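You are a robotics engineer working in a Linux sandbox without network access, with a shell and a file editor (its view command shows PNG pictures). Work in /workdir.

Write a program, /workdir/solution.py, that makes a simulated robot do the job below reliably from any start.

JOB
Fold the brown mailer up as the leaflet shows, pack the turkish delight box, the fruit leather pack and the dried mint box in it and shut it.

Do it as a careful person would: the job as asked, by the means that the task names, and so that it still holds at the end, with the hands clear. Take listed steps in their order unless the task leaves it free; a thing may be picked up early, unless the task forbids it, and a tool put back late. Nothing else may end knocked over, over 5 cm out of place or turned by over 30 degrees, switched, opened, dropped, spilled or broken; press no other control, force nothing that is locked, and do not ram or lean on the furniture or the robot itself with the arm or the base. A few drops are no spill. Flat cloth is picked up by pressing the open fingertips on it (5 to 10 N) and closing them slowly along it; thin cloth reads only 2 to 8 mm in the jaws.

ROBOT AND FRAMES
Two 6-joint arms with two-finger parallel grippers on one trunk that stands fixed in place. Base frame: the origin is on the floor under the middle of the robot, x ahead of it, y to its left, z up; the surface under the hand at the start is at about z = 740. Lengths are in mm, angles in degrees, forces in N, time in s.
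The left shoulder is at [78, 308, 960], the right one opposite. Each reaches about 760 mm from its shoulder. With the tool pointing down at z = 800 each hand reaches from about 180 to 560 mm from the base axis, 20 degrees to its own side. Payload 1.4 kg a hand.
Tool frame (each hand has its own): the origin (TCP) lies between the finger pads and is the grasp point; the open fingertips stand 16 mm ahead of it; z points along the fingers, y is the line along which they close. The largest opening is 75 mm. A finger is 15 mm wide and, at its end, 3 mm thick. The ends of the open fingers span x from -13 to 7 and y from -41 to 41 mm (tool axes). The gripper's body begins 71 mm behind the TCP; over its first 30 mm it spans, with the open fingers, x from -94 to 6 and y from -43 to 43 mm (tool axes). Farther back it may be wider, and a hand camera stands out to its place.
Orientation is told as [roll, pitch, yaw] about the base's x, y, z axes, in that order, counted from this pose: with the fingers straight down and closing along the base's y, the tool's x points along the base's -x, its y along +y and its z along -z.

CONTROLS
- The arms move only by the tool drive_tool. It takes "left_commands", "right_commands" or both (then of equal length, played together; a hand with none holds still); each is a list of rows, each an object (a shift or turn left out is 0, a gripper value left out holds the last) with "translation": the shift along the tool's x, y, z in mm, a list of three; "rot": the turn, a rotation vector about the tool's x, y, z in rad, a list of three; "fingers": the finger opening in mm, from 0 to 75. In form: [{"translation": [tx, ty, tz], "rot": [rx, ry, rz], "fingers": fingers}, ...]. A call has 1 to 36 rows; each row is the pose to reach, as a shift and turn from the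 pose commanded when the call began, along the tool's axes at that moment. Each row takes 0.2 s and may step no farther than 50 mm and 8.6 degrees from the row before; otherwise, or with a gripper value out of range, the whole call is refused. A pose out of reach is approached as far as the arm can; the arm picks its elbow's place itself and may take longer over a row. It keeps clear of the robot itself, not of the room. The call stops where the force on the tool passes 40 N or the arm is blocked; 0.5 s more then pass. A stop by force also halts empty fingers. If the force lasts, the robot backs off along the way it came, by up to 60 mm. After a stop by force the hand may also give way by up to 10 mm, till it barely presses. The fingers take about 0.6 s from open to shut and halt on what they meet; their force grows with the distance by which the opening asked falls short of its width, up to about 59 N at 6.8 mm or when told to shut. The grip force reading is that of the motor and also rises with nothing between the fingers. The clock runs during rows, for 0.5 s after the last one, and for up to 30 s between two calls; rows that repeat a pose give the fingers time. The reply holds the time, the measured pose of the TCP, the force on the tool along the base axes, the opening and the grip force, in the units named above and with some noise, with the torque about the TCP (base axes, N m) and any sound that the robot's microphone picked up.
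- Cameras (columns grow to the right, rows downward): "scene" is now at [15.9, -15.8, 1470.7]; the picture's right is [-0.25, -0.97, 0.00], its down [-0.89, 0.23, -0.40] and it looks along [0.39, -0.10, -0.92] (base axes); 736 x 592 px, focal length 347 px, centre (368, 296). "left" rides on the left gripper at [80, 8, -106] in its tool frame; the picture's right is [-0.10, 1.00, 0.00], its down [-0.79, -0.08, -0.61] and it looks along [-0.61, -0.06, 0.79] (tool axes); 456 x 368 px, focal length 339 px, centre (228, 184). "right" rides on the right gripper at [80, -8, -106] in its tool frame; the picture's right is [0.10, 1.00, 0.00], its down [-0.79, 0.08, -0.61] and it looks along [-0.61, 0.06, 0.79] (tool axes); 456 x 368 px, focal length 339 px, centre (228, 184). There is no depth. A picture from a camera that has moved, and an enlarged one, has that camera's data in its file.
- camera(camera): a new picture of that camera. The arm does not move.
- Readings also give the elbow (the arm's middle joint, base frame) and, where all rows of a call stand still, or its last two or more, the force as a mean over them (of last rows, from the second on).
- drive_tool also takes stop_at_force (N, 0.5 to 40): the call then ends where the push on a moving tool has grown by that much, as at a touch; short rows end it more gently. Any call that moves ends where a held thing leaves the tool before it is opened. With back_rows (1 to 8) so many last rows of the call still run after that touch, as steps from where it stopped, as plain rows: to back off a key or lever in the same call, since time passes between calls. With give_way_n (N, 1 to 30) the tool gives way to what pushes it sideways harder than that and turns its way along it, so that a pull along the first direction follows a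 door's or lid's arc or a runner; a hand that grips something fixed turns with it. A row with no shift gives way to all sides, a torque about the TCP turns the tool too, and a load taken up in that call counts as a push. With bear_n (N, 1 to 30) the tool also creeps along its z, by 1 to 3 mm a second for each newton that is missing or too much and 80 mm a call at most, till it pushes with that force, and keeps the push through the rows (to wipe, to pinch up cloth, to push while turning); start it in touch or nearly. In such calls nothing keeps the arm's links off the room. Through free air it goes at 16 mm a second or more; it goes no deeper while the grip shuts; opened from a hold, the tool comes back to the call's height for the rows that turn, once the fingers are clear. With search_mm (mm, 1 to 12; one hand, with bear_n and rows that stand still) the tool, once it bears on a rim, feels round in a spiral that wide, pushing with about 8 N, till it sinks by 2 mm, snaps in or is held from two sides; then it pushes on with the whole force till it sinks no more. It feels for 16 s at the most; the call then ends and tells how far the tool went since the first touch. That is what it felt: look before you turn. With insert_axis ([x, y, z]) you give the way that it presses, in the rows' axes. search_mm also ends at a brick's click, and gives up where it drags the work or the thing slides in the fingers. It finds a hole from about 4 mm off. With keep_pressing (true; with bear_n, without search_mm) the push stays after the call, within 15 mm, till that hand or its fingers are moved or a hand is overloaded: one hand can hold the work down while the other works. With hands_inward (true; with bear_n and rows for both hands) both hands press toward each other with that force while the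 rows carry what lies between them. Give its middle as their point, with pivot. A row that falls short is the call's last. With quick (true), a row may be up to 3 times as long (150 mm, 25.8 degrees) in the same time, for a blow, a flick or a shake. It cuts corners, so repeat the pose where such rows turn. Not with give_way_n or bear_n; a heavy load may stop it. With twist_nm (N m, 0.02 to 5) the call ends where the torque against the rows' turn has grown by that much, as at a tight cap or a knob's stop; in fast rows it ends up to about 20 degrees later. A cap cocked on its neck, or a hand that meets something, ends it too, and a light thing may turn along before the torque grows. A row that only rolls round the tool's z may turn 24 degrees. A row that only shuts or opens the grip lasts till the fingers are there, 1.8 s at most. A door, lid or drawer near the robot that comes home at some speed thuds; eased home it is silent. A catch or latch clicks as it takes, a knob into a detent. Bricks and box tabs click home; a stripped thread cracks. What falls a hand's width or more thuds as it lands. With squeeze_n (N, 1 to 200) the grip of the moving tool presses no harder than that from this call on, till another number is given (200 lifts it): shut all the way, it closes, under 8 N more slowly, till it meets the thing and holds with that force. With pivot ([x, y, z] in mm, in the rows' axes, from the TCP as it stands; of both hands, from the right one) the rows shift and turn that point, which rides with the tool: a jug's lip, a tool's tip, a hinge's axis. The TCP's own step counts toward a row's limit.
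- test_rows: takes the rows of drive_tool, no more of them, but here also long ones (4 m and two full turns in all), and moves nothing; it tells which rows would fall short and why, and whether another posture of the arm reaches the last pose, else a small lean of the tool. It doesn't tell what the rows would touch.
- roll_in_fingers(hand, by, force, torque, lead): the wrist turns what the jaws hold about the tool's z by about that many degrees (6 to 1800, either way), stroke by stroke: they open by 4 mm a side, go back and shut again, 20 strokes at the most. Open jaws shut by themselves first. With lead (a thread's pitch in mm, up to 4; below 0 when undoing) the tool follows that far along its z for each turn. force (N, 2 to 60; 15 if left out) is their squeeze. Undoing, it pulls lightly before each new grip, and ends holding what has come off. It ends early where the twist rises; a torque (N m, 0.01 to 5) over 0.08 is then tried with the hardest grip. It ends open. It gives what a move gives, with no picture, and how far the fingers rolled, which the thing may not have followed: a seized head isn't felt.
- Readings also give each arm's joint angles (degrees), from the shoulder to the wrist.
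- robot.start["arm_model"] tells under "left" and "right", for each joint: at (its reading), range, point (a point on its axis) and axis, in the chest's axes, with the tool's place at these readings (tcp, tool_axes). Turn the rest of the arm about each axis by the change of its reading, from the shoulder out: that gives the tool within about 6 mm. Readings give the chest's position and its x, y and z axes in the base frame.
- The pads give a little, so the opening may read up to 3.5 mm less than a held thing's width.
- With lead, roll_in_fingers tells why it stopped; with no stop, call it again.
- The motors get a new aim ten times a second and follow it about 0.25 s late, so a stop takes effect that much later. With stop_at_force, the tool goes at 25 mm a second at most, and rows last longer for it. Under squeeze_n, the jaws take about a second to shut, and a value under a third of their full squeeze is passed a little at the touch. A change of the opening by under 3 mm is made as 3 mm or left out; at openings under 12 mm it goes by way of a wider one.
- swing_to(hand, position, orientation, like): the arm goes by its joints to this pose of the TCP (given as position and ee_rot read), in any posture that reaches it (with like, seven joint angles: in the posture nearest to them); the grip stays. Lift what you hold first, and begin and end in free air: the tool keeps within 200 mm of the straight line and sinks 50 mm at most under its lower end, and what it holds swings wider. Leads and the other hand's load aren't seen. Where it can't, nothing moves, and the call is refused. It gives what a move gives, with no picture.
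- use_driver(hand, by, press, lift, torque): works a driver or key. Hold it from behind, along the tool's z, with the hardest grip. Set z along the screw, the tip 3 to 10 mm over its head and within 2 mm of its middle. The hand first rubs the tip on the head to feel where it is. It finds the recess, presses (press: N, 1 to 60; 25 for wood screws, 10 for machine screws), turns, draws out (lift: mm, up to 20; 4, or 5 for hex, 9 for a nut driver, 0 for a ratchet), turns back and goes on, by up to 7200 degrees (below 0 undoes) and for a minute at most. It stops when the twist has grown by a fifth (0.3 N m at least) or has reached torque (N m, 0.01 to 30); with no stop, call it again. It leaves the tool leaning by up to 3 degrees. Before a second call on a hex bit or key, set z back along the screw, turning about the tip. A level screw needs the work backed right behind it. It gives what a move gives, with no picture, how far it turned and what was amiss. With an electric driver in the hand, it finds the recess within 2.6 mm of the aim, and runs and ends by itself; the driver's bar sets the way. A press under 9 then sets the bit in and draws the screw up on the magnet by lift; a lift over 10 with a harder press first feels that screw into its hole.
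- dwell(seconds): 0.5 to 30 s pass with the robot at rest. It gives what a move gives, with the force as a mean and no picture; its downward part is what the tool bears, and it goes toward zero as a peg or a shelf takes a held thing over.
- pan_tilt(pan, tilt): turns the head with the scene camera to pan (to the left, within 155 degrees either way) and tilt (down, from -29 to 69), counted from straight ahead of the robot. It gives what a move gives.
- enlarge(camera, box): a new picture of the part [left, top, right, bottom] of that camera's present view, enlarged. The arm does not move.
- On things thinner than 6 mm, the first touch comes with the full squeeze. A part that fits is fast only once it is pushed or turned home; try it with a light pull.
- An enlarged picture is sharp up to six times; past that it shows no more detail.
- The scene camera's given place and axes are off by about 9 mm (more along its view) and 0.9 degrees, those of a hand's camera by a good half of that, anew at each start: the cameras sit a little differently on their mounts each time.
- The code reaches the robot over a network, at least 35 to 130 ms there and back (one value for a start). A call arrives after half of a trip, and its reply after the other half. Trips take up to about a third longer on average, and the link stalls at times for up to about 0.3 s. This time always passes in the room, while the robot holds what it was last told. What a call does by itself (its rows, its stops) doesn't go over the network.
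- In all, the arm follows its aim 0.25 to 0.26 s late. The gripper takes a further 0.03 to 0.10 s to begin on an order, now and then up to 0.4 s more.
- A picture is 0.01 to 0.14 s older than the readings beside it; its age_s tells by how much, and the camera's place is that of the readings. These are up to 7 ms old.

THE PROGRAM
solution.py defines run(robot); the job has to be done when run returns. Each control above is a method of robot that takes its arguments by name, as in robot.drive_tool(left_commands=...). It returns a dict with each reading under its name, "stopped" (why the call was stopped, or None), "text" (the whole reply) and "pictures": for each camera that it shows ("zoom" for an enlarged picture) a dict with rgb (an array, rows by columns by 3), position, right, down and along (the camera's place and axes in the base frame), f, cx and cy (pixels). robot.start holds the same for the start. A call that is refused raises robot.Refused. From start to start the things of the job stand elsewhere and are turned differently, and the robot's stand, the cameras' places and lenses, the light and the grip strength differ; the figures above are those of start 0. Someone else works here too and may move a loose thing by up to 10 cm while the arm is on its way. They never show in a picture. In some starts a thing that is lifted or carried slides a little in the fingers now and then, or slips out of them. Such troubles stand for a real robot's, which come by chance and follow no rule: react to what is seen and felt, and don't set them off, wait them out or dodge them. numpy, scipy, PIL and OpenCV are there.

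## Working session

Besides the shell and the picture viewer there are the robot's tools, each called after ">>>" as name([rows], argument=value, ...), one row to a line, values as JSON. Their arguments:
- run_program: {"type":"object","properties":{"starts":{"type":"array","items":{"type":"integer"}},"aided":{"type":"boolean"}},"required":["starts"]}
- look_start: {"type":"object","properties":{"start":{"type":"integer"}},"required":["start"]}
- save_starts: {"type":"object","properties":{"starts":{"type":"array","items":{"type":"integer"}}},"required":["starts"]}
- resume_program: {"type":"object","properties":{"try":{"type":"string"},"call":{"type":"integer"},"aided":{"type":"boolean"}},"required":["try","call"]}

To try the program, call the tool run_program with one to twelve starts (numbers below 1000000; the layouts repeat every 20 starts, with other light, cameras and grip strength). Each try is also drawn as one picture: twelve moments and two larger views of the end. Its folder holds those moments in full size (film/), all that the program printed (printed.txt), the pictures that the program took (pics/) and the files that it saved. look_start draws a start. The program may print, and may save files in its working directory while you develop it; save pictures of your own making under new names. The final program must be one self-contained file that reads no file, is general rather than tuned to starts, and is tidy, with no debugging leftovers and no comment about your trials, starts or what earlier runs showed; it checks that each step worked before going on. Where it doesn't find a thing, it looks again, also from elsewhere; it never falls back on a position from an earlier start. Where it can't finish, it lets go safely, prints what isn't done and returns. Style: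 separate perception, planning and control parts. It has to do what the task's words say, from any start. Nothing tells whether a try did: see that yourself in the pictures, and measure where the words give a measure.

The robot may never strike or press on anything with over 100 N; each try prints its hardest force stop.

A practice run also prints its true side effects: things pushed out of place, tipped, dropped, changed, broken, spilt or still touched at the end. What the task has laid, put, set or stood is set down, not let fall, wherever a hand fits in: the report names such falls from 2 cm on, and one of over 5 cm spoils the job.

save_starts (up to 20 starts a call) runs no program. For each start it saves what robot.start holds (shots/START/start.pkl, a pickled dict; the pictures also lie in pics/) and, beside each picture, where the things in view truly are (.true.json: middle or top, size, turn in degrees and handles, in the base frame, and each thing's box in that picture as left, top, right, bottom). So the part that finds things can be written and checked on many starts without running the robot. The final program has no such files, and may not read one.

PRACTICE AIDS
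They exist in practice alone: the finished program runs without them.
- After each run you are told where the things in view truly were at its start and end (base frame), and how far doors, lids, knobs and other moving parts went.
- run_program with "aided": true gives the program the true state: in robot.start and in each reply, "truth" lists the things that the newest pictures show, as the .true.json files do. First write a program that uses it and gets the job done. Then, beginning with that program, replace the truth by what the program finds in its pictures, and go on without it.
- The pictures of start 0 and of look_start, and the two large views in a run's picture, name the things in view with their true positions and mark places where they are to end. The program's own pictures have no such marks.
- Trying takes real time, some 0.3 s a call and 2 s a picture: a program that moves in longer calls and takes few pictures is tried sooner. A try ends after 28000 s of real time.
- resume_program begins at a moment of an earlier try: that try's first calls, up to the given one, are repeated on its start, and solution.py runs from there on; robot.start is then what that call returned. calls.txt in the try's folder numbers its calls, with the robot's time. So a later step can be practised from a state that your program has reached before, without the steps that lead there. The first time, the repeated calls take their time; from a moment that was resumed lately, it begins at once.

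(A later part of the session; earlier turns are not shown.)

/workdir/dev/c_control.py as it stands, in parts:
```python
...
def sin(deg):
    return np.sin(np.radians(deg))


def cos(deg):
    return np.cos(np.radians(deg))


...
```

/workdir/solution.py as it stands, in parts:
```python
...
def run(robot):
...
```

```bash
cd /workdir; cat dev/fake.py dev/geo.py dev/shape.py; cat dev/t_cal.py; cat dev/t_cal5.py; cat tmp/lay.py
```

```text
"""dry run of solution.py: reach, arm-arm gap (on commanded poses), plate and table clearance"""
import sys,pickle,copy
exec(open('/workdir/dev/geo.py').read())
src=open('/workdir/solution.py').read(); G={}
exec(compile(src,'solution.py','exec'),G)
X0=[float(a) for a in sys.argv[1:4]]+[eval(a) for a in sys.argv[4:5]]
st=pickle.load(open('/workdir/shots/7/start.pkl','rb'))
import warnings; warnings.simplefilter('ignore')
class Robot:
    start=st
    class Refused(Exception): pass
    def drive_tool(s,**k): return dict(st)
    def dwell(s,**k): return dict(st)
    camera=enlarge=pan_tilt=dwell
class FakeArms(G['Arms']):
    n=0; extra=None
    def __init__(s,r):
        super().__init__(r)
        if 'STATES' in G:
            import base64; s.aim,g,s.drift,s.extra=list(pickle.loads(base64.b64decode(G['STATES'])).values())[0]; s.goal={h:G['Way'](*w) for h,w in g.items()}
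    def pose(s,h):
        if h in getattr(s,'goal',{}): w=s.goal[h]; return w.tip,G['reachable'](h,w.tip,w.rot)
        return super().pose(h)
    def push(s,h): return s.goal[h].force
    def width(s,h): return max(2,s.goal[h].grip) if h in s.goal else 75
    def after(s,ends): pass
    def move(s,paths,step=35,rest=0,**o):
        aims={h:s._aims(h,s._steps(h,p,step)) for h,p in paths.items()}; n=max(len(a) for a in aims.values()); worst=(1e9,); pl=(1e9,); tb=(1e9,)
        for i in sorted(set(list(range(0,n,3))+[n-1])):
            cur={h:(aims[h][min(i,len(aims[h])-1)] if h in aims else (*s.aim[h],s.goal[h])) for h in HANDS}
            P={h:parts(h,c[0],c[1],c[2].grip) for h,c in cur.items()}
            g=gap(P['left'],P['right'])
            if len(g)>1: worst=min(worst,(g[0]-(20 if 'fore' in g or 'j4' in g else 0),*g[1:],i))
            for h in aims:
                for k,Q in P[h].items():
                    if k!='fore': pl=min(pl,(np.hypot(np.maximum(Q[:,0]-150,0),np.maximum(abs(Q[:,2]-885)-15,0)).min(),h,k,i))
                w=cur[h][2]
                for k,Q in parts(h,w.tip,G['reachable'](h,w.tip,w.rot),w.grip).items():
                    if k!='fing': tb=min(tb,(Q[:,2].min()-740,h,k,i))
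        s.n+=1; f=sys._getframe(1); msg=[]
        if worst[0]<25: msg.append(f'ARMS {worst[0]:.0f} {worst[1:]}/{n}')
        if pl[0]<25: msg.append(f'PLATE {pl[0]:.0f} {pl[1:]}/{n}')
        if tb[0]<12: msg.append(f'TABLE {tb[0]:.0f} {tb[1:]}/{n}')
        for h,a in aims.items():
            le=max(np.degrees(np.linalg.norm(rotvec(w.rot.T@G['reachable'](h,w.tip,w.rot)))) for _,_,w,_ in a)
            if le>1: msg.append(f'{h} leans {le:.0f}')
        if msg: print(f'move {s.n} {f.f_code.co_name}:{f.f_lineno}',*msg)
        return super().move(paths,step,rest,**o)
class FakeAid:
    def __init__(s,r,a): s.M=G['Frame'](*X0); s.new={}; s.T={t['name']:t for t in __import__('json').load(open('/workdir/shots/7/pics/000_scene.true.json'))['things']}
    def frame(s): return s.M
    def note(s,r): pass
    def look(s,*a,**k): return s.M
    def side(s,h): pass
G['DevArms']=FakeArms; G['Aid']=FakeAid; G['print']=lambda *a,**k:None
G['run'](Robot()); print('dry run done')
"""offline feasibility: joint margins and clearances of a tool pose against table, plate and the mailer's panels"""
exec(open('/workdir/dev/shape.py').read()); exec(open('/workdir/dev/b_model.py').read())
import cv2
np.set_printoptions(precision=1, suppress=True, linewidth=200)
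def _fill(p,d=5):
    o=p.outline[:,:2]; lo,hi=o.min(0),o.max(0); G=np.stack(np.meshgrid(np.arange(lo[0],hi[0],d),np.arange(lo[1],hi[1],d)),-1).reshape(-1,2)
    G=[g for g in G if cv2.pointPolygonTest(o.astype(np.float32),(float(g[0]),float(g[1])),False)>0]
    for a,b in zip(o,np.roll(o,-1,0)): G+=list(np.linspace(a,b,int(np.linalg.norm(b-a)/3)+2))
    return np.c_[np.array(G),np.zeros(len(G))]
FILL={n:_fill(p) for n,p in PANELS.items()}
def check(hand,tip,rot,grip=0,M=None,skip=(),P=None):
    m=joint_margin(hand,tip,rot)
    if m<=-90: return dict(joint=m,table=-99,plate=-99,card=-99,what='')
    P=parts(hand,tip,rot,grip); Q=np.vstack([v for k,v in P.items() if k!='fore']); B=np.vstack([v for k,v in P.items() if k!='fing'])
    out=dict(joint=m,table=B[:,2].min()-740,plate=np.hypot(np.maximum(Q[:,0]-150,0),np.maximum(abs(Q[:,2]-885)-15,0)).min(),card=99,what='')
    if M is not None:
        t=cKDTree(Q); tb=cKDTree(B)
        for n in PANELS:
            d=(tb if n in skip else t).query(M.on(n,FILL[n]),distance_upper_bound=out['card']+2)[0].min()-1.5
            if d<out['card']: out['card'],out['what']=d,n
    return out
def worst(L):
    o={k:round(min(c[k] for c in L)) for k in ('joint','table','plate','card')}; o['what']=min(L,key=lambda c:c['card'])['what']; return o
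def pinch_pose(M,name,point,slant,flip):
    """tool in the panel's plane, pointing at the hinge, turned by slant about the panel's normal"""
    R,_=M.place(name); z=turn(UP,slant)@-PANELS[name].out
    return M.on(name,vec(*point,0)),R@tool_axes(z,flip*np.cross(UP,z))
import warnings; warnings.simplefilter('ignore')
def scan(hand,name,point,slant,flip,M0,A,other=None,extra=lambda a:{}):
    s=''
    for a in A:
        M=M0.bent({name:a,**extra(a)}); tip,rot=pinch_pose(M,name,point,slant,flip); s+=flag(hand,tip,rot,0,M,(name,),other)
    return s
def flag(hand,tip,rot,grip,M,skip=(),other=None):
    q=inverse(hand,tip,rot)
    if q is None or np.isnan(q).any(): return 'R'
    m=np.minimum(q-JOINT_RANGE[:,0],JOINT_RANGE[:,1]-q)
    if m.min()<=5: return str(m.argmin()+1)
    r=check(hand,tip,rot,grip,M,skip); c='t' if r['table']<=12 else 'p' if r['plate']<=20 else 'c' if r['card']<=4 else '#'
    if c=='#' and other is not None:
        g=gap(parts(hand,tip,rot,grip),other)
        if g[0]-(20 if 'fore' in g or 'j4' in g else 0)<25: c='a'
    return c
exec(open('/workdir/dev/c_control.py').read())
from scipy.spatial import cKDTree
def _box(x0,x1,y0,y1,z0,z1,d=8):
    g=[np.linspace(a,b,max(2,int((b-a)/d)+1)) for a,b in ((x0,x1),(y0,y1),(z0,z1))]
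    P=np.stack(np.meshgrid(*g,indexing='ij'),-1).reshape(-1,3)
    k=(P[:,0]==x0)|(P[:,0]==x1)|(P[:,1]==y0)|(P[:,1]==y1)|(P[:,2]==z0)|(P[:,2]==z1)
    return P[k]
def _cyl(a,b,r,d=9):
    L=np.linalg.norm(b-a); e=(b-a)/L; p=unit(np.cross(e,[.3,.5,.81])); q=np.cross(e,p); out=[]
    for t in np.linspace(0,L,int(L/d)+2):
        for rr in ((r,r*.6,r*.2) if t in (0,L) else (r,)):
            an=np.linspace(0,2*np.pi,max(3,int(2*np.pi*rr/d)),endpoint=False)
            out.append(a+t*e+rr*(np.outer(np.cos(an),p)+np.outer(np.sin(an),q)))
    return np.vstack(out)
def fingers(grip=0):
    out=[]
    for z in np.r_[np.arange(16,-20,-3),np.arange(-20,-72,-6)]:
        d=16-z; x0=np.interp(d,[0,10,30,87],[-5,-11,-28,-84]); th=np.interp(d,[0,40,87],[3,13,38])
        for x in np.linspace(x0,6,max(3,int((6-x0)/5))):
            for s in (-1,1):
                out+=[(x,s*(grip/2+th),z)]+([(x,s*grip/2,z)] if grip else [])
        for y in np.linspace(0,th,max(2,int(th/5)+1))[:-1]:
            for s in (-1,1): out+=[(x0,s*(grip/2+y),z),(6,s*(grip/2+y),z)]
    return np.array(out)
PLATE=_box(-94,6,-43,43,-92,-71); CYL=_cyl(vec(-44,0,-92),vec(-44,0,-195),29)
def parts(hand,tip,rot,grip=0):
    s=SIDE[hand]; q=inverse(hand,tip,rot); tcp=tip-rot@TIP; T=lambda P: tcp+P@rot.T
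    out,across=vec(cos(s*q[0]),sin(s*q[0]),0),vec(-sin(s*q[0]),cos(s*q[0]),0)
    link=lambda d: sin(d)*out+cos(d)*UP
    elbow=shoulder(hand)+20*out+UPPER_ARM*link(q[1]); pitch=elbow+FOREARM*link(q[1]+q[2]-ELBOW_BEND); last=link(q[1]+q[2]+q[3]); wrist=pitch+WRIST_LINK*last; x0=np.cross(across,last)
    cy=-8*s
    return {'fing':T(fingers(grip)),'plate':T(PLATE),'cyl':T(CYL),'cam':T(np.vstack([_box(72,98,cy-13,cy+13,-128,-102),_cyl(vec(-15,cy,-130),vec(80,cy,-118),6)])),
      'j5':_cyl(wrist-25*x0,wrist-80*x0,31),'j4':_cyl(pitch-35*across,pitch+35*across,33),'fore':_cyl(pitch,elbow,32,14)}
def gap(a,b):
    best=(1e9,)
    for n,P in a.items():
        t=cKDTree(P)
        for m,Q in b.items():
            d=t.query(Q,distance_upper_bound=min(best[0],200))[0].min()
            if d<best[0]: best=(d,n,m)
    return best
import pickle,sys,time
for f in ('c_control','b_model','p_fit'): exec(open(f'/workdir/dev/{f}.py').read())
np.set_printoptions(precision=1, suppress=True, linewidth=200)
def true_box(T):
    P=[];Q=[]
    for n,p in PANELS.items():
        t=T.get('brown mailer '+n)
        if t and 'pivot' in t and ('outer' in n or 'inner' in n or 'top' in n or n in('lid','tuck flap','front wall','back wall')): P.append(p.hinge[:2]); Q.append(t['pivot'][:2])
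    P.append((0,0)); Q.append(T['brown mailer']['centre'][:2]); P=np.array(P,float); Q=np.array(Q,float); a=P-P.mean(0); b=Q-Q.mean(0)
    yaw=np.degrees(np.arctan2((a[:,0]*b[:,1]-a[:,1]*b[:,0]).sum(),(a*b).sum())); o=Q.mean(0)-turn(UP,yaw)[:2,:2]@P.mean(0)
    return Mailer((*o,740),yaw)
def draw(view,box):
    im=view.rgb.astype(np.uint8).copy(); im[view.clear==0]//=2; o=Outline(view,box)
    for p,t,g in zip(o.pixels(view,box),o.on_table,o.groove): cv2.circle(im,(int(p[0]*8),int(p[1]*8)),10,(0,0,255) if g else (255,0,0) if t else (0,255,0),-1,cv2.LINE_AA,3)
    return im
def tile(ims,cols,sc=.6,name='/workdir/tmp/a.png'):
    ims=[cv2.resize(i,(int(736*sc),int(592*sc)),interpolation=cv2.INTER_AREA) for i in ims]; ims+=[ims[0]*0]*(-len(ims)%cols)
    cv2.imwrite(name,np.vstack([np.hstack(ims[i:i+cols]) for i in range(0,len(ims),cols)])[:,:,::-1])
def camfit(view,box,pivot,span=7):
    scene=lambda x:(view.moved(spin(view.axes@x[:3]),pivot+x[3:]-spin(view.axes@x[:3])@pivot),box)
    x,sc=search(scene,np.zeros(6),[span*1.4,span*1.4,span,0,0,0],3)
    x,I=polish(scene,x,np.zeros(6),[4,4,4,10,10,10],(14,10,7,5,4,3)); v=scene(x)[0]; o=Outline(v,box)
    return x,v,sc,o.strength(v,o.pixels(v,box),1.2)[~o.groove].mean(),np.sqrt(np.diag(np.linalg.inv(I)))
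if __name__=='__main__':
  out={}
  for k in sys.argv[1:]:
    D=pickle.load(open(f'/workdir/runs/081_start{k}/cal.pkl','rb')); box=true_box(D[0][2]); ims=[]; out[k]=[]
    v=View(D[1][1]); x,v2,sc,q,sd=camfit(v,box,v.place,2); print('scene',x,round(sc,2),round(q,2),sd); ims.append(draw(v2,box))
    for h,p,r,aim in D[2:]:
        v=View(p); R=Rotation.from_euler('xyz',r[h+'_ee_rot'],degrees=True).as_matrix()@POINTING_DOWN; tip=r[h+'_position']+R@TIP; t=time.time()
        x,v2,sc,q,sd=camfit(v,box,tip); print(h[0],R.T@v.axes@x[:3],x[3:],round(sc,2),round(q,2),sd[3:],round(time.time()-t,1)); ims.append(draw(v2,box))
        out[k].append((h,tip,R,v.axes@x[:3],x[3:],q,sd,r,aim))
    tile(ims[:2]+ims[12:19],3,.8)
  pickle.dump(out,open('/workdir/tmp/calfit.pkl','wb'))
exec(open('/workdir/dev/t_cal4.py').read().split('def res')[0])
G=dict(j=range(0,6),bs=range(6,9),ts=range(9,12),bt=range(12,14),len=range(14,17),rb=range(17,20),rt=range(20,23),play=range(23,29),al=[29],sag=range(30,34))
SG=np.r_[[4]*6,[10]*6,[1.5]*2,[6]*3,[4]*6,[.2]*6,1,.2,.3,2,2]
for name in sys.argv[1:]:
  use=[i for n in name.split('+') for i in G[n]]; out=[];X=[];ro=[]
  for i,a in enumerate(arms):
    R_=[r for r in rows if r[0]==i]
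    def res(x,raw=False):
        global UPPER_ARM,FOREARM,WRIST_LINK
        e=[]; z=np.zeros(34); z[use]=x[3:]; UPPER_ARM,FOREARM,WRIST_LINK=vec(264,252.2,74)+z[14:17]
        for _,h,q,d,g,tip,R,mid,sd in R_:
            t,Rm,_=forward(h,q+z[:6]-(vec(.16,0,0,.06,.03,0)+z[23:29])*d+(vec(0,0,0,.6,0,0)+np.r_[0,z[30:34],0])*g); t0=forward(h,q)[0]; t=t-z[29]*(t-t0)
            B=spin(vec(z[12],z[13],0)); t=B@(t-shoulder(h))+shoulder(h)+z[6:9]+Rm@z[9:12]; Rm=spin(z[17:20])@B@Rm@spin(z[20:23])
            e.append(np.r_[np.degrees(rotvec(R@(Rm@spin(x[:3])).T)),tip+R@mid-Rm@vec(4.8,0,-.3)-t])
        e=np.array(e)
        return e if raw else np.r_[(e/np.r_[.25,.25,.2,1,1,1]).ravel(),x/np.r_[[.4]*3,SG[use]]]
    x=least_squares(res,np.zeros(3+len(use)),loss='soft_l1').x; e=res(x,True); out.append(np.sqrt((e[:,3:]**2).sum(1).mean())); X.append(x[3:]); ro.append(np.sqrt((e[:,:3]**2).sum(1).mean()))
  print(name,np.array(out),np.mean(out).round(2),np.mean(ro).round(2),*['\n    '+str(X[i].round(2)) for i in (1,4,5)])
import pickle,json,sys,cv2
exec(open('/workdir/dev/c_control.py').read()); exec(open('/workdir/dev/b_model.py').read())
def tile(k,S=2.6):
    p=pickle.load(open(f'/workdir/shots/{k}/start.pkl','rb'))['pictures']['scene']
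    xs=np.arange(900,100,-S); ys=np.arange(620,-560,-S); X,Y=np.meshgrid(xs,ys,indexing='ij'); d=np.stack([X,Y,np.full_like(X,740)],-1)-p['position']; z=d@p['along']
    im=cv2.remap(np.ascontiguousarray(np.asarray(p['rgb'],np.uint8)),(p['cx']+p['f']*(d@p['right'])/z).astype('f4'),(p['cy']+p['f']*(d@p['down'])/z).astype('f4'),cv2.INTER_LINEAR)
    px=lambda P: np.round(np.c_[(620-P[:,1])/S,(900-P[:,0])/S]).astype(np.int32)
    M=Mailer((390,0,740),-90)
    for n in PANELS: cv2.polylines(im,[px(M.on(n,PANELS[n].outline))],True,(255,0,0),1)
    for x in (350,430,510): cv2.polylines(im,[px(np.array([(x-26,350),(x+26,350),(x+26,450),(x-26,450)]))],True,(0,0,255),1)
    cv2.putText(im,str(k),(4,18),0,.6,(255,255,0),2); return im
ks=[int(a) for a in sys.argv[1:]]; T=[tile(k) for k in ks]
cv2.imwrite('/workdir/tmp/a.png',np.vstack([np.hstack(T[i:i+4]) for i in range(0,len(T),4)])[:,:,::-1])
```

```bash
cd /workdir; python3 tmp/lay.py 0 1 2 3 4 5 6 7 8 9 10 11; cp tmp/a.png tmp/l1.png; python3 tmp/lay.py 12 13 14 15 16 17 18 19; cp tmp/a.png tmp/l2.png; ls runs/080_start7 runs/080_start7/pics | head -40; python3 -c "
import json
d=json.load(open('shots/7/pics/000_scene.true.json'))
for t in d['things']:
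    if 'mailer ' not in t['name']: print(t)
print([t for t in d['things'] if 'lid' in t['name']][0])
"
```

```text
runs/080_start7:
calls.txt
film
film.png
pics
printed.txt
solution.py
states.pkl

runs/080_start7/pics:
510_scene.json
510_scene.png
513_zoom.json
513_zoom.png
515_zoom.json
515_zoom.png
517_zoom.json
517_zoom.png
519_zoom.json
519_zoom.png
521_zoom.json
521_zoom.png
523_zoom.json
523_zoom.png
525_zoom.json
525_zoom.png
527_zoom.json
527_zoom.png
531_zoom.json
531_zoom.png
533_zoom.json
533_zoom.png
535_zoom.json
535_zoom.png
537_zoom.json
537_zoom.png
539_zoom.json
539_zoom.png
541_zoom.json
541_zoom.png
{'name': 'brown mailer', 'centre': [322.0, -32.0, 741.0], 'size': [186.0, 113.0, 3.0], 'yaw': -76.0, 'tilt': 0, 'foot_top_z': [740.0, 743.0], 'box': [366, 312, 456, 367]}
{'name': 'turkish delight box', 'centre': [512.0, 265.0, 751.0], 'size': [100.0, 52.0, 22.0], 'yaw': 23.0, 'tilt': 0, 'foot_top_z': [740.0, 762.0], 'box': [286, 229, 314, 269]}
{'name': 'fruit leather pack', 'centre': [563.0, 176.0, 749.0], 'size': [85.0, 48.0, 18.0], 'yaw': 8.0, 'tilt': 0, 'foot_top_z': [740.0, 758.0], 'box': [328, 222, 349, 253]}
{'name': 'dried mint box', 'centre': [366.0, 329.0, 749.0], 'size': [70.0, 45.0, 18.0], 'yaw': 113.0, 'tilt': 0, 'foot_top_z': [740.0, 758.0], 'box': [241, 283, 275, 309]}Traceback (most recent call last):
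  File "<string>", line 6, in <module>
    print([t for t in d['things'] if 'lid' in t['name']][0])
          ~~~~~~~~~~~~~~~~~~~~~~~~~~~~~~~~~~~~~~~~~~~~~~^^^
IndexError: list index out of range
```

View /workdir/tmp/l1.png

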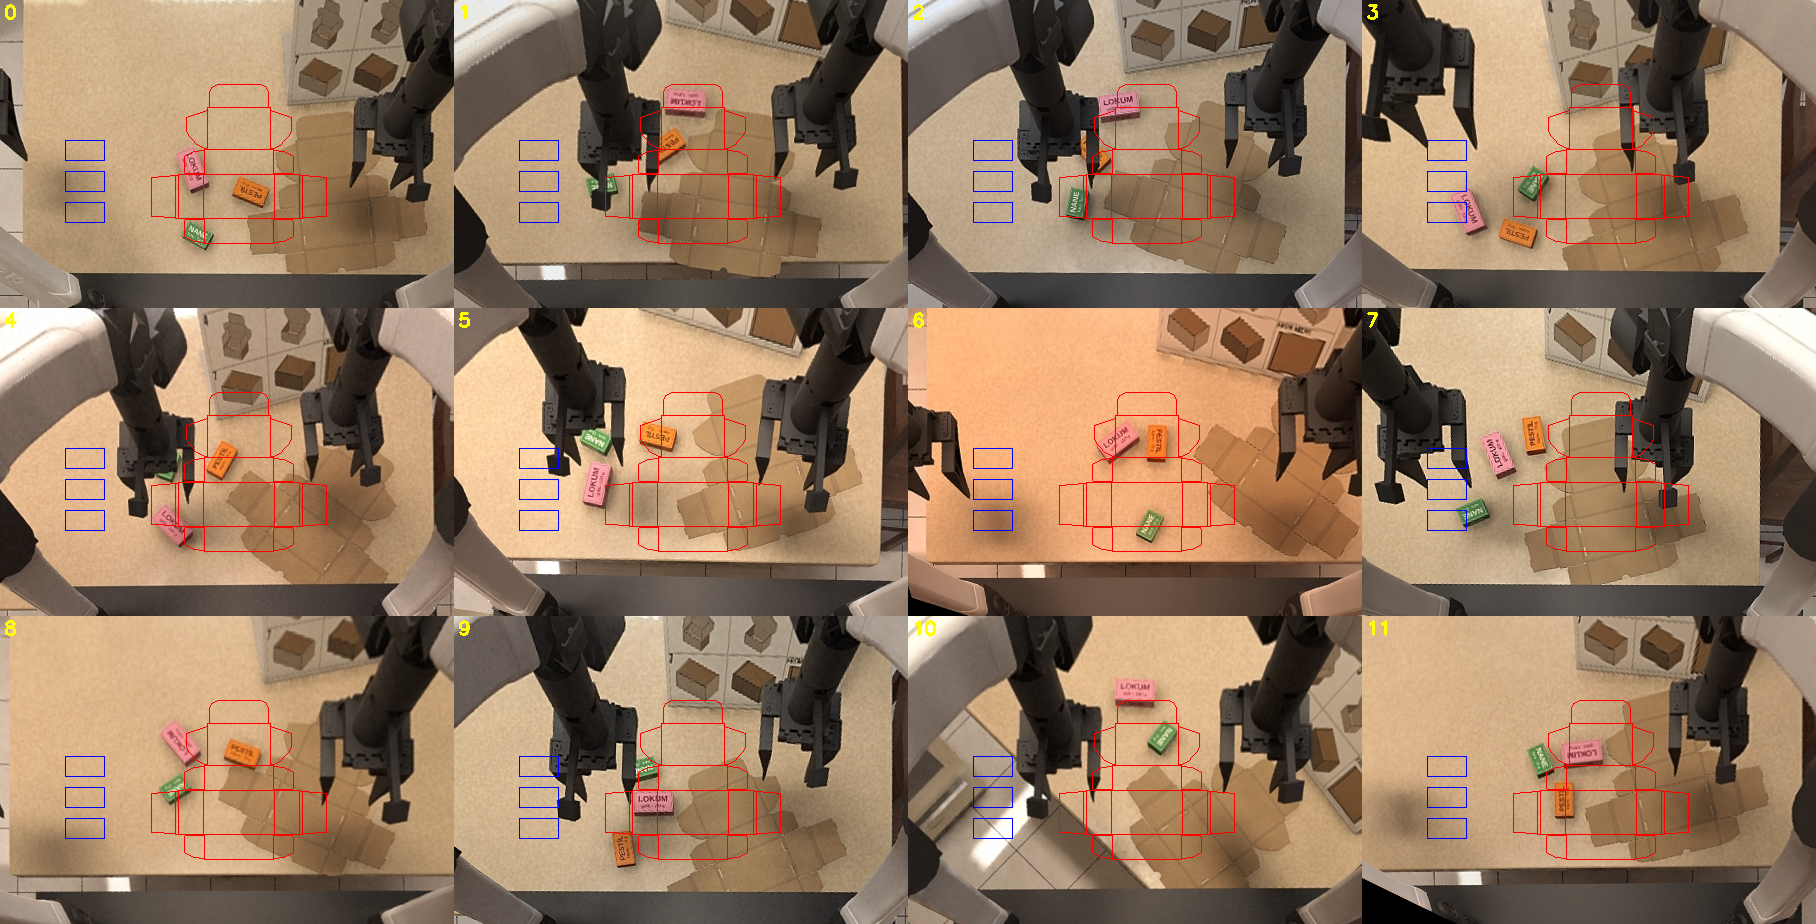

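View /workdir/tmp/l2.png

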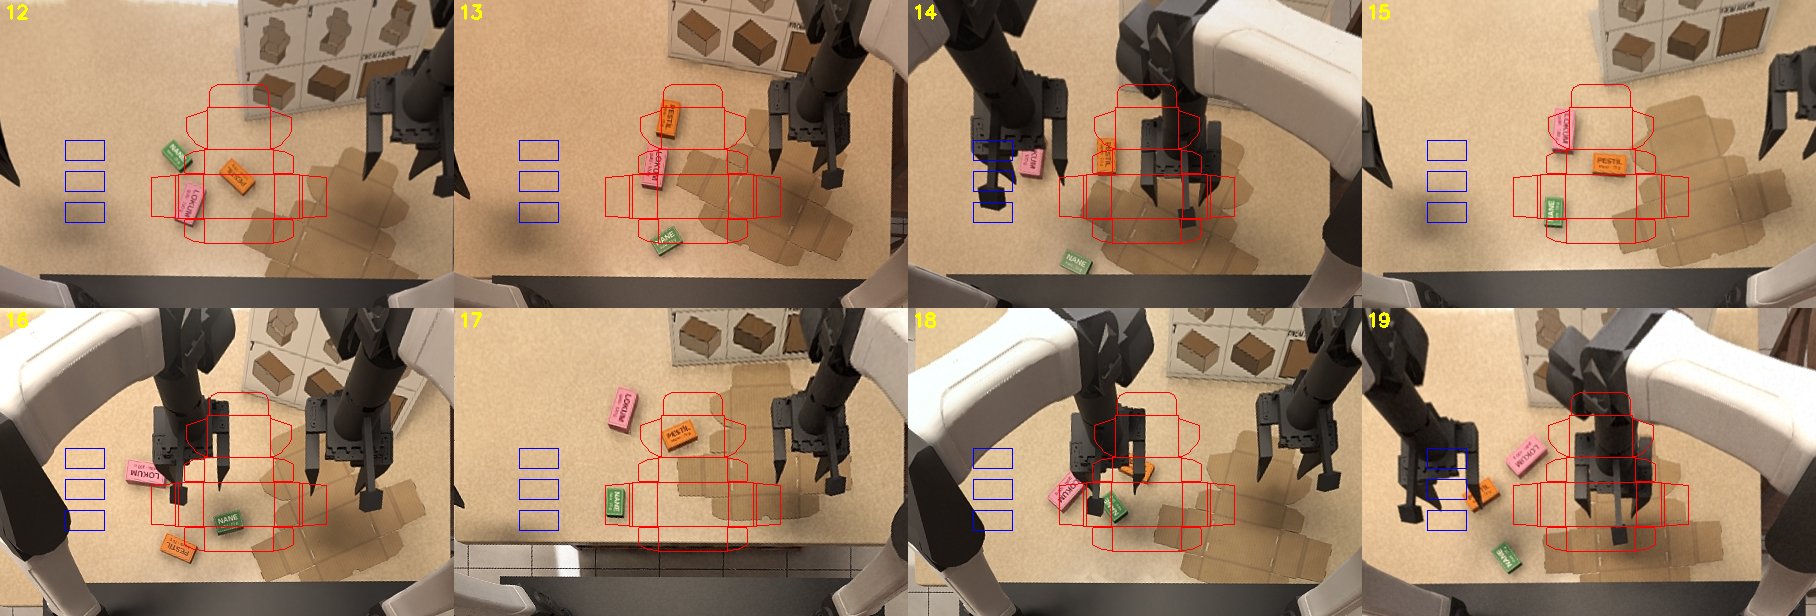

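```bash
cd /workdir; python3 - <<'E'
import glob,re,os
for d in sorted(glob.glob('runs/0[2-8]*')):
    n=int(d[5:8])
    s=open(d+'/solution.py').read() if os.path.exists(d+'/solution.py') else ''
    i=s.rfind('def run(')
    if i<0: continue
    body=s[i:].split('STATES=')[0]
    if n in (28,29,58,59,60): print('#####',d); print(body.strip())
E
for r in 060 062; do cut -c1-230 runs/${r}_start7/printed.txt; done; grep -n "front wall\|F=" runs/029_start7/printed.txt | cut -c1-200 | head
```

```text
##### runs/028_start7
def run(robot):
    A=DevArms(robot); D=Aid(robot,A); M=D.frame(); h='right'
    g=Grasp(h,'front wall',(55,-107),20,-1)
    N=scoop(A,M,g,62,14,D); D.look('pinched',hands=[h]); D.side(h)
    N2=N.bent({'front wall':90}); carry(A,g,between(N,N2,3)); D.look(90,hands=[h])
    let_go(A,g,N2,62); M=D.look('free',hands=[h])
    g=Grasp(h,'front wall',(55,-92),20,-1)
    N=scoop(A,M,g,62,29,D); D.look('pinched',hands=[h]); D.side(h)
    for a,x,yaw in ((75,385,-88),(95,370,-95),(115,350,-102),(130,335,-106),(145,320,-110)):
        N2=Mailer((x,-45,740),yaw,{'front wall':a}); carry(A,g,between(N,N2,3)); N=N2; D.look(a,hands=[h])
    D.side(h)
##### runs/029_start7
def run(robot):
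    A=DevArms(robot); D=Aid(robot,A); M=D.frame(); h='right'
    g=Grasp(h,'front wall',(55,-107),20,-1)
    N=scoop(A,M,g,62,14,D); D.look('pinched',hands=[h]); D.side(h)
    N2=N.bent({'front wall':90}); carry(A,g,between(N,N2,3)); D.look(90,hands=[h])
    let_go(A,g,N2,62); M=D.look('free',hands=[h])
    g=Grasp(h,'front wall',(55,-92),20,-1)
    N=scoop(A,M,g,62,29,D); D.look('pinched',hands=[h]); D.side(h)
    for a,x,yaw in ((75,385,-88),(95,370,-95),(115,350,-102),(130,335,-106),(145,320,-110)):
        N2=Mailer((x,-45,740),yaw,{'front wall':a}); carry(A,g,between(N,N2,3)); N=N2; D.look(a,hands=[h])
    D.side(h)
##### runs/058_start7
def run(robot):
    A=DevArms(robot); D=Aid(robot,A); M=D.frame(); h='right'
    tip,rot=A.pose(h); A.move({h:[Way(tip+8*UP,rot,0,-6*UP),Way(tip+8*UP,rot,14,-6*UP)]},step=15)
    A.move({h:[Way(*A.pose(h),0,-2*UP)]},rest=3,squeeze_n=200); print(A.reading['right_gripper_force'])
    release(A,'left',24); M=D.look('free')
    outer_wall2(A,D,M,'left'); M=D.look('free',hands=[])
    roll_over(A,D,M,'left',M.angle('left outer wall')-2)
    latch(A,D,M,'left')
##### runs/059_start7
def run(robot):
    A=DevArms(robot); D=Aid(robot,A); M=D.frame(); h='right'; A.restart('left')
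    tip,rot=A.pose(h); A.move({h:[Way(tip+8*UP,rot,0,-6*UP),Way(tip+8*UP,rot,14,-6*UP)]},step=15)
    A.move({h:[Way(*A.pose(h),0,-2*UP)]},rest=3,squeeze_n=200); print(A.reading['right_gripper_force'])
    release(A,'left',24,off=vec(0,0,1.3)); M=D.look('free')
    outer_wall2(A,D,M,'left'); M=D.look('free',hands=[])
    roll_over(A,D,M,'left',M.angle('left outer wall')-2)
    latch(A,D,M,'left')
##### runs/060_start7
def run(robot):
    A=DevArms(robot); D=Aid(robot,A); M=D.frame(); h='right'; A.restart('left')
    tip,rot=A.pose(h); A.move({h:[Way(tip+8*UP,rot,0,-6*UP),Way(tip+8*UP,rot,14,-6*UP)]},step=15)
    A.move({h:[Way(*A.pose(h),0,-8*UP)]},rest=3,squeeze_n=200); print(A.reading['right_gripper_force'])
    release(A,'left',24,off=vec(0,0,1.3)); M=D.look('free',hands=[])
    g=Grasp('left','left inner wall',(-205,0),15,-1)
    A.move({'left':[M.way((-190,0,150),upright(M,'left',30))]})
    grab(A,M,g,down=0)
    raise_side(A,D,M,g); M=D.look('free',hands=[])
    roll_over(A,D,M,'left',M.angle('left outer wall'))
    latch(A,D,M,'left')
state 489.4 489.5 0.1
54.8
[free] B=85 F=88 lbe=70 lfe=82 llw=1 rfe=90 riw=94 rlw=1 row=90 rwt=87 | [348.0, 3.0, 742.0] -83.0 1 |
[raised] B=84 lbe=87 lfe=88 liw=28 llw=1 low=74 lwt=1 rfe=90 riw=95 row=90 rwt=86 | [344.0, 2.0, 743.0] -81.0 1 | l:[-97.1   1.7 114.9] e[-11.2  -5.4   2.5] w2.2 F[ 3.6  1.  -1.3] r:[86.2 23.5 19.6] e[-1.8 -2.7 -0.6] w8.6 F[-1.1 -
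[bent] B=84 lbe=78 lfe=83 liw=78 llw=1 low=39 lwt=8 rfe=90 riw=95 row=90 rwt=86 | [344.0, 1.0, 743.0] -81.0 1 | l:[-121.3    1.1   85.4] e[-0.2 -7.4  0.3] w2.2 F[-0.2  1.9  0.3] r:[87.8 23.6 19.2] e[ 0.8 -2.8 -1. ] w8.6 F[ 0.6 -0.
[free] B=84 F=88 lfe=83 liw=49 llw=1 lwt=4 rfe=90 riw=95 rlw=1 row=90 rwt=86 | [344.0, 1.0, 743.0] -81.0 1 |
Traceback (most recent call last):
  File "solution.py", line 588, in run
    roll_over(A,D,M,'left',M.angle('left outer wall'))
    ~~~~~~~~~^^^^^^^^^^^^^^^^^^^^^^^^^^^^^^^^^^^^^^^^^
  File "solution.py", line 573, in roll_over
    A.move({h:[P._replace(tip=P.tip+60*UP),P]})
    ~~~~~~^^^^^^^^^^^^^^^^^^^^^^^^^^^^^^^^^^^^^
  File "solution.py", line 199, in move
    aims = {hand: self._aims(hand, self._steps(hand, path, step)) for hand, path in paths.items()}
                  ~~~~~~~~~~^^^^^^^^^^^^^^^^^^^^^^^^^^^^^^^^^^^^^
  File "solution.py", line 185, in _aims
    q = inverse(hand, way.tip, reachable(hand, way.tip, way.rot))
                               ~~~~~~~~~^^^^^^^^^^^^^^^^^^^^^^^^
  File "solution.py", line 118, in reachable
    raise Failure('a place is out of reach of the %s hand: %s' % (hand, np.round(tip)))
<run_path>.Failure: a place is out of reach of the left hand: [346. 196. 809.]
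state 520.1 520.2 0.3
[on] B=84 lbe=86 lfe=87 liw=66 llw=1 low=70 lwt=7 rfe=90 riw=95 row=90 rwt=86 | [344.0, 1.0, 743.0] -81.0 1 | l:[-114.5   33.1   60.9] e[2.8 1.1 2.5] w54.0 F[-2.4 -0.8  0.9]
[up] B=85 lbe=90 lfe=90 liw=80 llw=1 low=90 lwt=10 rfe=90 riw=95 row=90 rwt=85 | [344.0, 0.0, 742.0] -81.0 0 | l:[-67.3  36.3  69.4] e[5.9 4.2 7.3] w50.2 F[ 2.1  0.2 -1.8]
[down] B=85 lbe=89 lfe=89 liw=127 llw=1 low=88 lwt=12 rfe=90 riw=95 row=90 rwt=85 | [344.0, -1.0, 742.0] -81.0 0 | l:[-70.6  36.9  41.2] e[7.3 4.6 7.1] w38.6 F[ 1.   1.  -3.7]
[shut] B=85 lbe=90 lfe=90 liw=123 llw=1 low=90 lwt=56 rfe=90 riw=95 row=90 rwt=85 | [343.0, -2.0, 741.0] -81.0 0 | l:[-85.8  38.1  39.4] e[6.9 4.6 5.9] w8.4 F[ 0.7  2.  -4.8]
open [90.4, 51.4, 122.7] 12.7 [ 0.9 -1.5  3.7] palm [-85.1 -36.2  77.6] -8.0
14 [89.8, 66.5, 109.4] 12.4 [ 0.4 -0.1 12.3] palm [-84.2 -37.9  74.8] -14.0
   >> ['heard: click, click']
light [89.8, 80.5, 99.8] 9.5 [ 1.   0.5 14.2] palm [-84.4 -37.8  73.1] -16.0
24 [89.6, 90.1, 90.3] 9.5 [-0.5  0.2 22.9] palm [-87.1 -40.6  69.5] -25.0
30 [89.6, 90.1, 90.3] 9.5 [ 0.5  0.1 30.8] palm [-89.4 -42.1  65.7] -29.0
34 [89.7, 90.1, 90.3] 9.5 [-0.7  0.9 36.2] palm [-89.2 -42.4  65. ] -37.0
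35 [90.0, 90.1, 90.3] 9.5 [-1.   0.9 37.8] palm [-88.9 -42.5  64.7] -38.0
!!! stopped in row 2 (left hand): the force on the tool passed its limit at 42 N (the readings are from after the stop); the commanded pose is now the measured one ["left joints allow a turn about the tool's z of: [140.0, -70.0]",
Traceback (most recent call last):
  File "solution.py", line 591, in run
    latch(A,D,M,'left')
    ~~~~~^^^^^^^^^^^^^^
  File "solution.py", line 558, in latch
    A.move({h:[Way(A.tip(h)-UP,A.pose(h)[1],0,-f*UP,PALM)]},step=10,rest=6); L(f)
    ~~~~~~^^^^^^^^^^^^^^^^^^^^^^^^^^^^^^^^^^^^^^^^^^^^^^^^^^^^^^^^^^^^^^^^^
  File "solution.py", line 213, in move
    self.after(ends)
    ~~~~~~~~~~^^^^^^
  File "solution.py", line 341, in after
    super().after(ends)
    ~~~~~~~~~~~~~^^^^^^
  File "solution.py", line 222, in after
    raise Failure('stopped')
<run_path>.Failure: stopped
4:[scoop] F=15 | [395.0, -49.0, 742.0] -85.0 0 | r:[  62.  -104.4   14.1] e[ 14.2 -36.1  -8.4] w64.5 F[ -5.8  19.7 -29.8]
```

```bash
cd /workdir; cat dev/x_cal.py; cat dev/t_cal4.py | head -14; python3 - <<'E'
import pickle
D=pickle.load(open('runs/081_start7/cal.pkl','rb'))
T=D[0][2]
for k in ('brown mailer','brown mailer lid','brown mailer left inner wall'): print(T[k])
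print(list(T))
E
```

```text
import pickle
def parked(h): return Way(vec(250,-SIDE[h]*340,950),tool_axes((0,0,-1),(-1,0,0)),75)
def run(robot):
    A=Arms(robot); T={t['name']:t for t in robot.start['truth']}; data=[]
    A.move({h:A.swing(h,parked(h)) for h in HANDS}); robot.pan_tilt(pan=0,tilt=66)
    r=robot.camera(camera='scene'); T={t['name']:t for t in r['truth']}; m=T['brown mailer']; M=Mailer((*m['centre'][:2],740),m['yaw'])
    c=r['pictures']['scene']; data.append(('scene',c,T))
    d=M.at(0,85,0)-c['position']; z=d@c['along']; x=c['cx']+c['f']*(d@c['right'])/z; y=c['cy']+c['f']*(d@c['down'])/z
    data.append(('zoom',robot.enlarge(camera='scene',box=[int(x-150),int(y-120),int(x+150),int(y+120)])['pictures']['zoom'],T))
    rng=np.random.default_rng(1)
    for h in HANDS:
        s=SIDE[h]; n=0
        for _ in range(20000):
            tilt=rng.uniform(0,65); az=rng.uniform(0,360); z=vec(sin(tilt)*cos(az),sin(tilt)*sin(az),-cos(tilt)); a=rng.uniform(0,360)
            rot=tool_axes(z,(cos(a),sin(a),0)); look=rot@vec(-.61,.06*s,.79)
            if look[2]>-.75: continue
            cam=M.at(rng.uniform(-40,40),rng.uniform(20,100),0)-look*rng.uniform(300,400); tip=cam-rot@vec(80,-8*s,-122)
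            if not 800<tip[2]<940 or joint_margin(h,tip,rot)<10: continue
            P=tip+np.array([(x,y,zz) for x in (-94,98) for y in (-43,43) for zz in (-87,-145)]+[(-44,0,-260),(0,0,0)])@rot.T
            if P[:,0].max()>560 or (P[:,0]<185).any() or P[:,2].min()<790 or (P[:,1]*s).max()>170: continue
            up=lambda w: w._replace(tip=w.tip+40*UP); w=Way(tip,rot,(75,40)[n%2])
            try: A.move({h:A.swing(h,w)},rest=2)
            except Failure as e: print(h,n,e); continue
            r=robot.enlarge(camera=h,box=[0,0,456,368]); p=r['pictures']['zoom']
            data.append((h,p,{k:v for k,v in A.reading.items() if k.startswith(h)},A.aim[h])); n+=1
            if n==12: break
        A.move({h:A.swing(h,parked(h))})
    pickle.dump(data,open('cal.pkl','wb'))
import pickle,sys
for f in ('c_control','b_model'): exec(open(f'/workdir/dev/{f}.py').read())
np.set_printoptions(precision=2, suppress=True, linewidth=200)
from scipy.optimize import least_squares
arms=pickle.load(open('/workdir/tmp/arms.pkl','rb'))
def grav(h,q):
    tip,rot,_=forward(h,q); s=SIDE[h]; J=forward(h,q,vec(-40,0,-160))[2]; t=-J[2]*9.81*.9
    t[1]+=9.81*(1.2*.13*sin(q[1])+1.6*(.264*sin(q[1])+.15*sin(q[1]+q[2]-ELBOW_BEND))); t[2]+=9.81*1.6*.15*sin(q[1]+q[2]-ELBOW_BEND); return t
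rows=[]
for i,(k,h,mid,L) in enumerate(arms):
    prev=inverse(h,vec(250,-SIDE[h]*340,950),tool_axes((0,0,-1),(-1,0,0)))
    for _,tip,R,dr,dt,qual,sd,r,aim in L:
        q=inverse(h,tip,R); Rt=spin(dr)@R
        if qual>.28: rows.append((i,h,q,np.sign(q-prev),grav(h,q),tip+dt,Rt,mid,sd))
{'name': 'brown mailer', 'centre': [322.0, -32.0, 741.0], 'size': [186.0, 113.0, 3.0], 'yaw': -76.0, 'tilt': 0, 'foot_top_z': [740.0, 743.0]}Traceback (most recent call last):
  File "<stdin>", line 4, in <module>
KeyError: 'brown mailer lid'
```

```bash
cd /workdir; cat > tmp/tint.py <<'E'
import pickle,json,glob,cv2,numpy as np
np.set_printoptions(precision=2,suppress=True)
R={}
for k in range(20):
    p=pickle.load(open(f'shots/{k}/start.pkl','rb'))['pictures']['scene']; rgb=np.asarray(p['rgb'],np.float32)
    L=np.log(cv2.GaussianBlur(rgb,(0,0),.8)+8); t=np.dstack([L[...,0]-L[...,1],L[...,1]-L[...,2]])
    def px(P):
        d=np.array(P)-p['position']; z=d@p['along']; return np.c_[p['cx']+p['f']*(d@p['right'])/z,p['cy']+p['f']*(d@p['down'])/z].astype(int)
    g=px([(x,y,740) for x in range(250,650,20) for y in range(-300,400,20)]); g=g[(g[:,0]>=0)&(g[:,0]<736)&(g[:,1]<592)]; br=rgb[g[:,1],g[:,0]].mean(1); ok=br>np.percentile(br,60)
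    t0=np.median(t[g[ok,1],g[ok,0]],0); out=[]
    for th in json.load(open(f'shots/{k}/pics/000_scene.true.json'))['things']:
        if th['name'] in('turkish delight box','fruit leather pack','dried mint box','brown mailer'):
            a=np.radians(th['yaw']); e=np.array([np.cos(a),np.sin(a),0]); n=np.array([-e[1],e[0],0]); s=th['size']
            q=px([np.array(th['centre'])+[0,0,s[2]/2]+u*s[0]*e+v*s[1]*n for u in np.linspace(-.4,.4,12) for v in np.linspace(-.35,.35,8)])
            m=np.median(t[q[:,1],q[:,0]],0)-t0; out.append(f"{th['name'][:3]} {m}")
    print(k,t0,np.median(rgb[g[ok,1],g[ok,0]],0),*out)
E
python3 tmp/tint.py
```

```text
0 [0.16 0.24] [206. 174. 136.] bro [0.09 0.13] tur [ 0.27 -0.25] fru [0.39 0.57] dri [-0.29  0.12]
1 [0.15 0.23] [189. 160. 125.] bro [0.08 0.12] tur [ 0.3  -0.27] fru [0.38 0.59] dri [-0.13  0.01]
2 [0.12 0.17] [186. 163. 138.] bro [0.08 0.12] tur [ 0.3  -0.27] fru [ 0.12 -0.  ] dri [-0.37  0.16]
3 [0.16 0.23] [209. 174. 139.] bro [0.09 0.13] tur [ 0.29 -0.26] fru [0.38 0.52] dri [-0.28  0.15]
4 [0.2  0.25] [217.5 176.  136. ] bro [0.08 0.13] tur [ 0.29 -0.27] fru [0.35 0.56] dri [-0.07 -0.15]
5 [0.17 0.23] [236. 195. 156.] bro [0.07 0.13] tur [ 0.26 -0.26] fru [0.3  0.45] dri [-0.06  0.09]
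6 [0.32 0.34] [247. 177. 125.] bro [0.09 0.14] tur [ 0.21 -0.27] fru [0.33 0.56] dri [-0.32  0.12]
7 [0.14 0.23] [197.  168.5 133. ] bro [0.07 0.11] tur [ 0.29 -0.28] fru [0.39 0.63] dri [-0.39  0.17]
8 [0.18 0.25] [218. 180. 138.] bro [0.08 0.13] tur [ 0.3  -0.26] fru [0.39 0.69] dri [-0.35  0.17]
9 [0.14 0.21] [203. 175. 140.] bro [0.07 0.12] tur [ 0.3  -0.27] fru [0.38 0.37] dri [-0.29  0.08]
10 [0.18 0.25] [213.  177.  137.5] bro [0.08 0.14] tur [ 0.29 -0.25] fru [-0.03 -0.13] dri [-0.37  0.19]
11 [0.18 0.24] [207. 171. 135.] bro [0.09 0.13] tur [ 0.33 -0.26] fru [0.39 0.53] dri [-0.38  0.18]
12 [0.16 0.21] [208. 175. 140.] bro [0.08 0.13] tur [ 0.26 -0.26] fru [0.37 0.64] dri [-0.35  0.15]
13 [0.23 0.27] [209. 165. 124.] bro [0.09 0.13] tur [ 0.29 -0.26] fru [0.4  0.72] dri [-0.32  0.08]
14 [0.18 0.25] [193.  159.  123.5] bro [0.08 0.11] tur [ 0.28 -0.26] fru [0.38 0.66] dri [-0.25  0.04]
15 [0.15 0.23] [224. 192. 152.] bro [0.08 0.12] tur [0.02 0.  ] fru [0.38 0.51] dri [-0.01  0.  ]
16 [0.16 0.24] [235. 197. 155.] bro [0.09 0.12] tur [ 0.24 -0.27] fru [0.36 0.4 ] dri [-0.36  0.14]
17 [0.16 0.24] [220. 187. 146.] bro [0.08 0.13] tur [ 0.28 -0.27] fru [0.39 0.58] dri [-0.39  0.16]
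18 [0.14 0.23] [217.5 188.  149. ] bro [0.08 0.13] tur [ 0.22 -0.18] fru [-0.05 -0.13] dri [-0.21  0.07]
19 [0.17 0.24] [219.  181.5 141. ] bro [0.08 0.1 ] tur [ 0.24 -0.27] fru [0.36 0.52] dri [-0.33  0.1 ]
```

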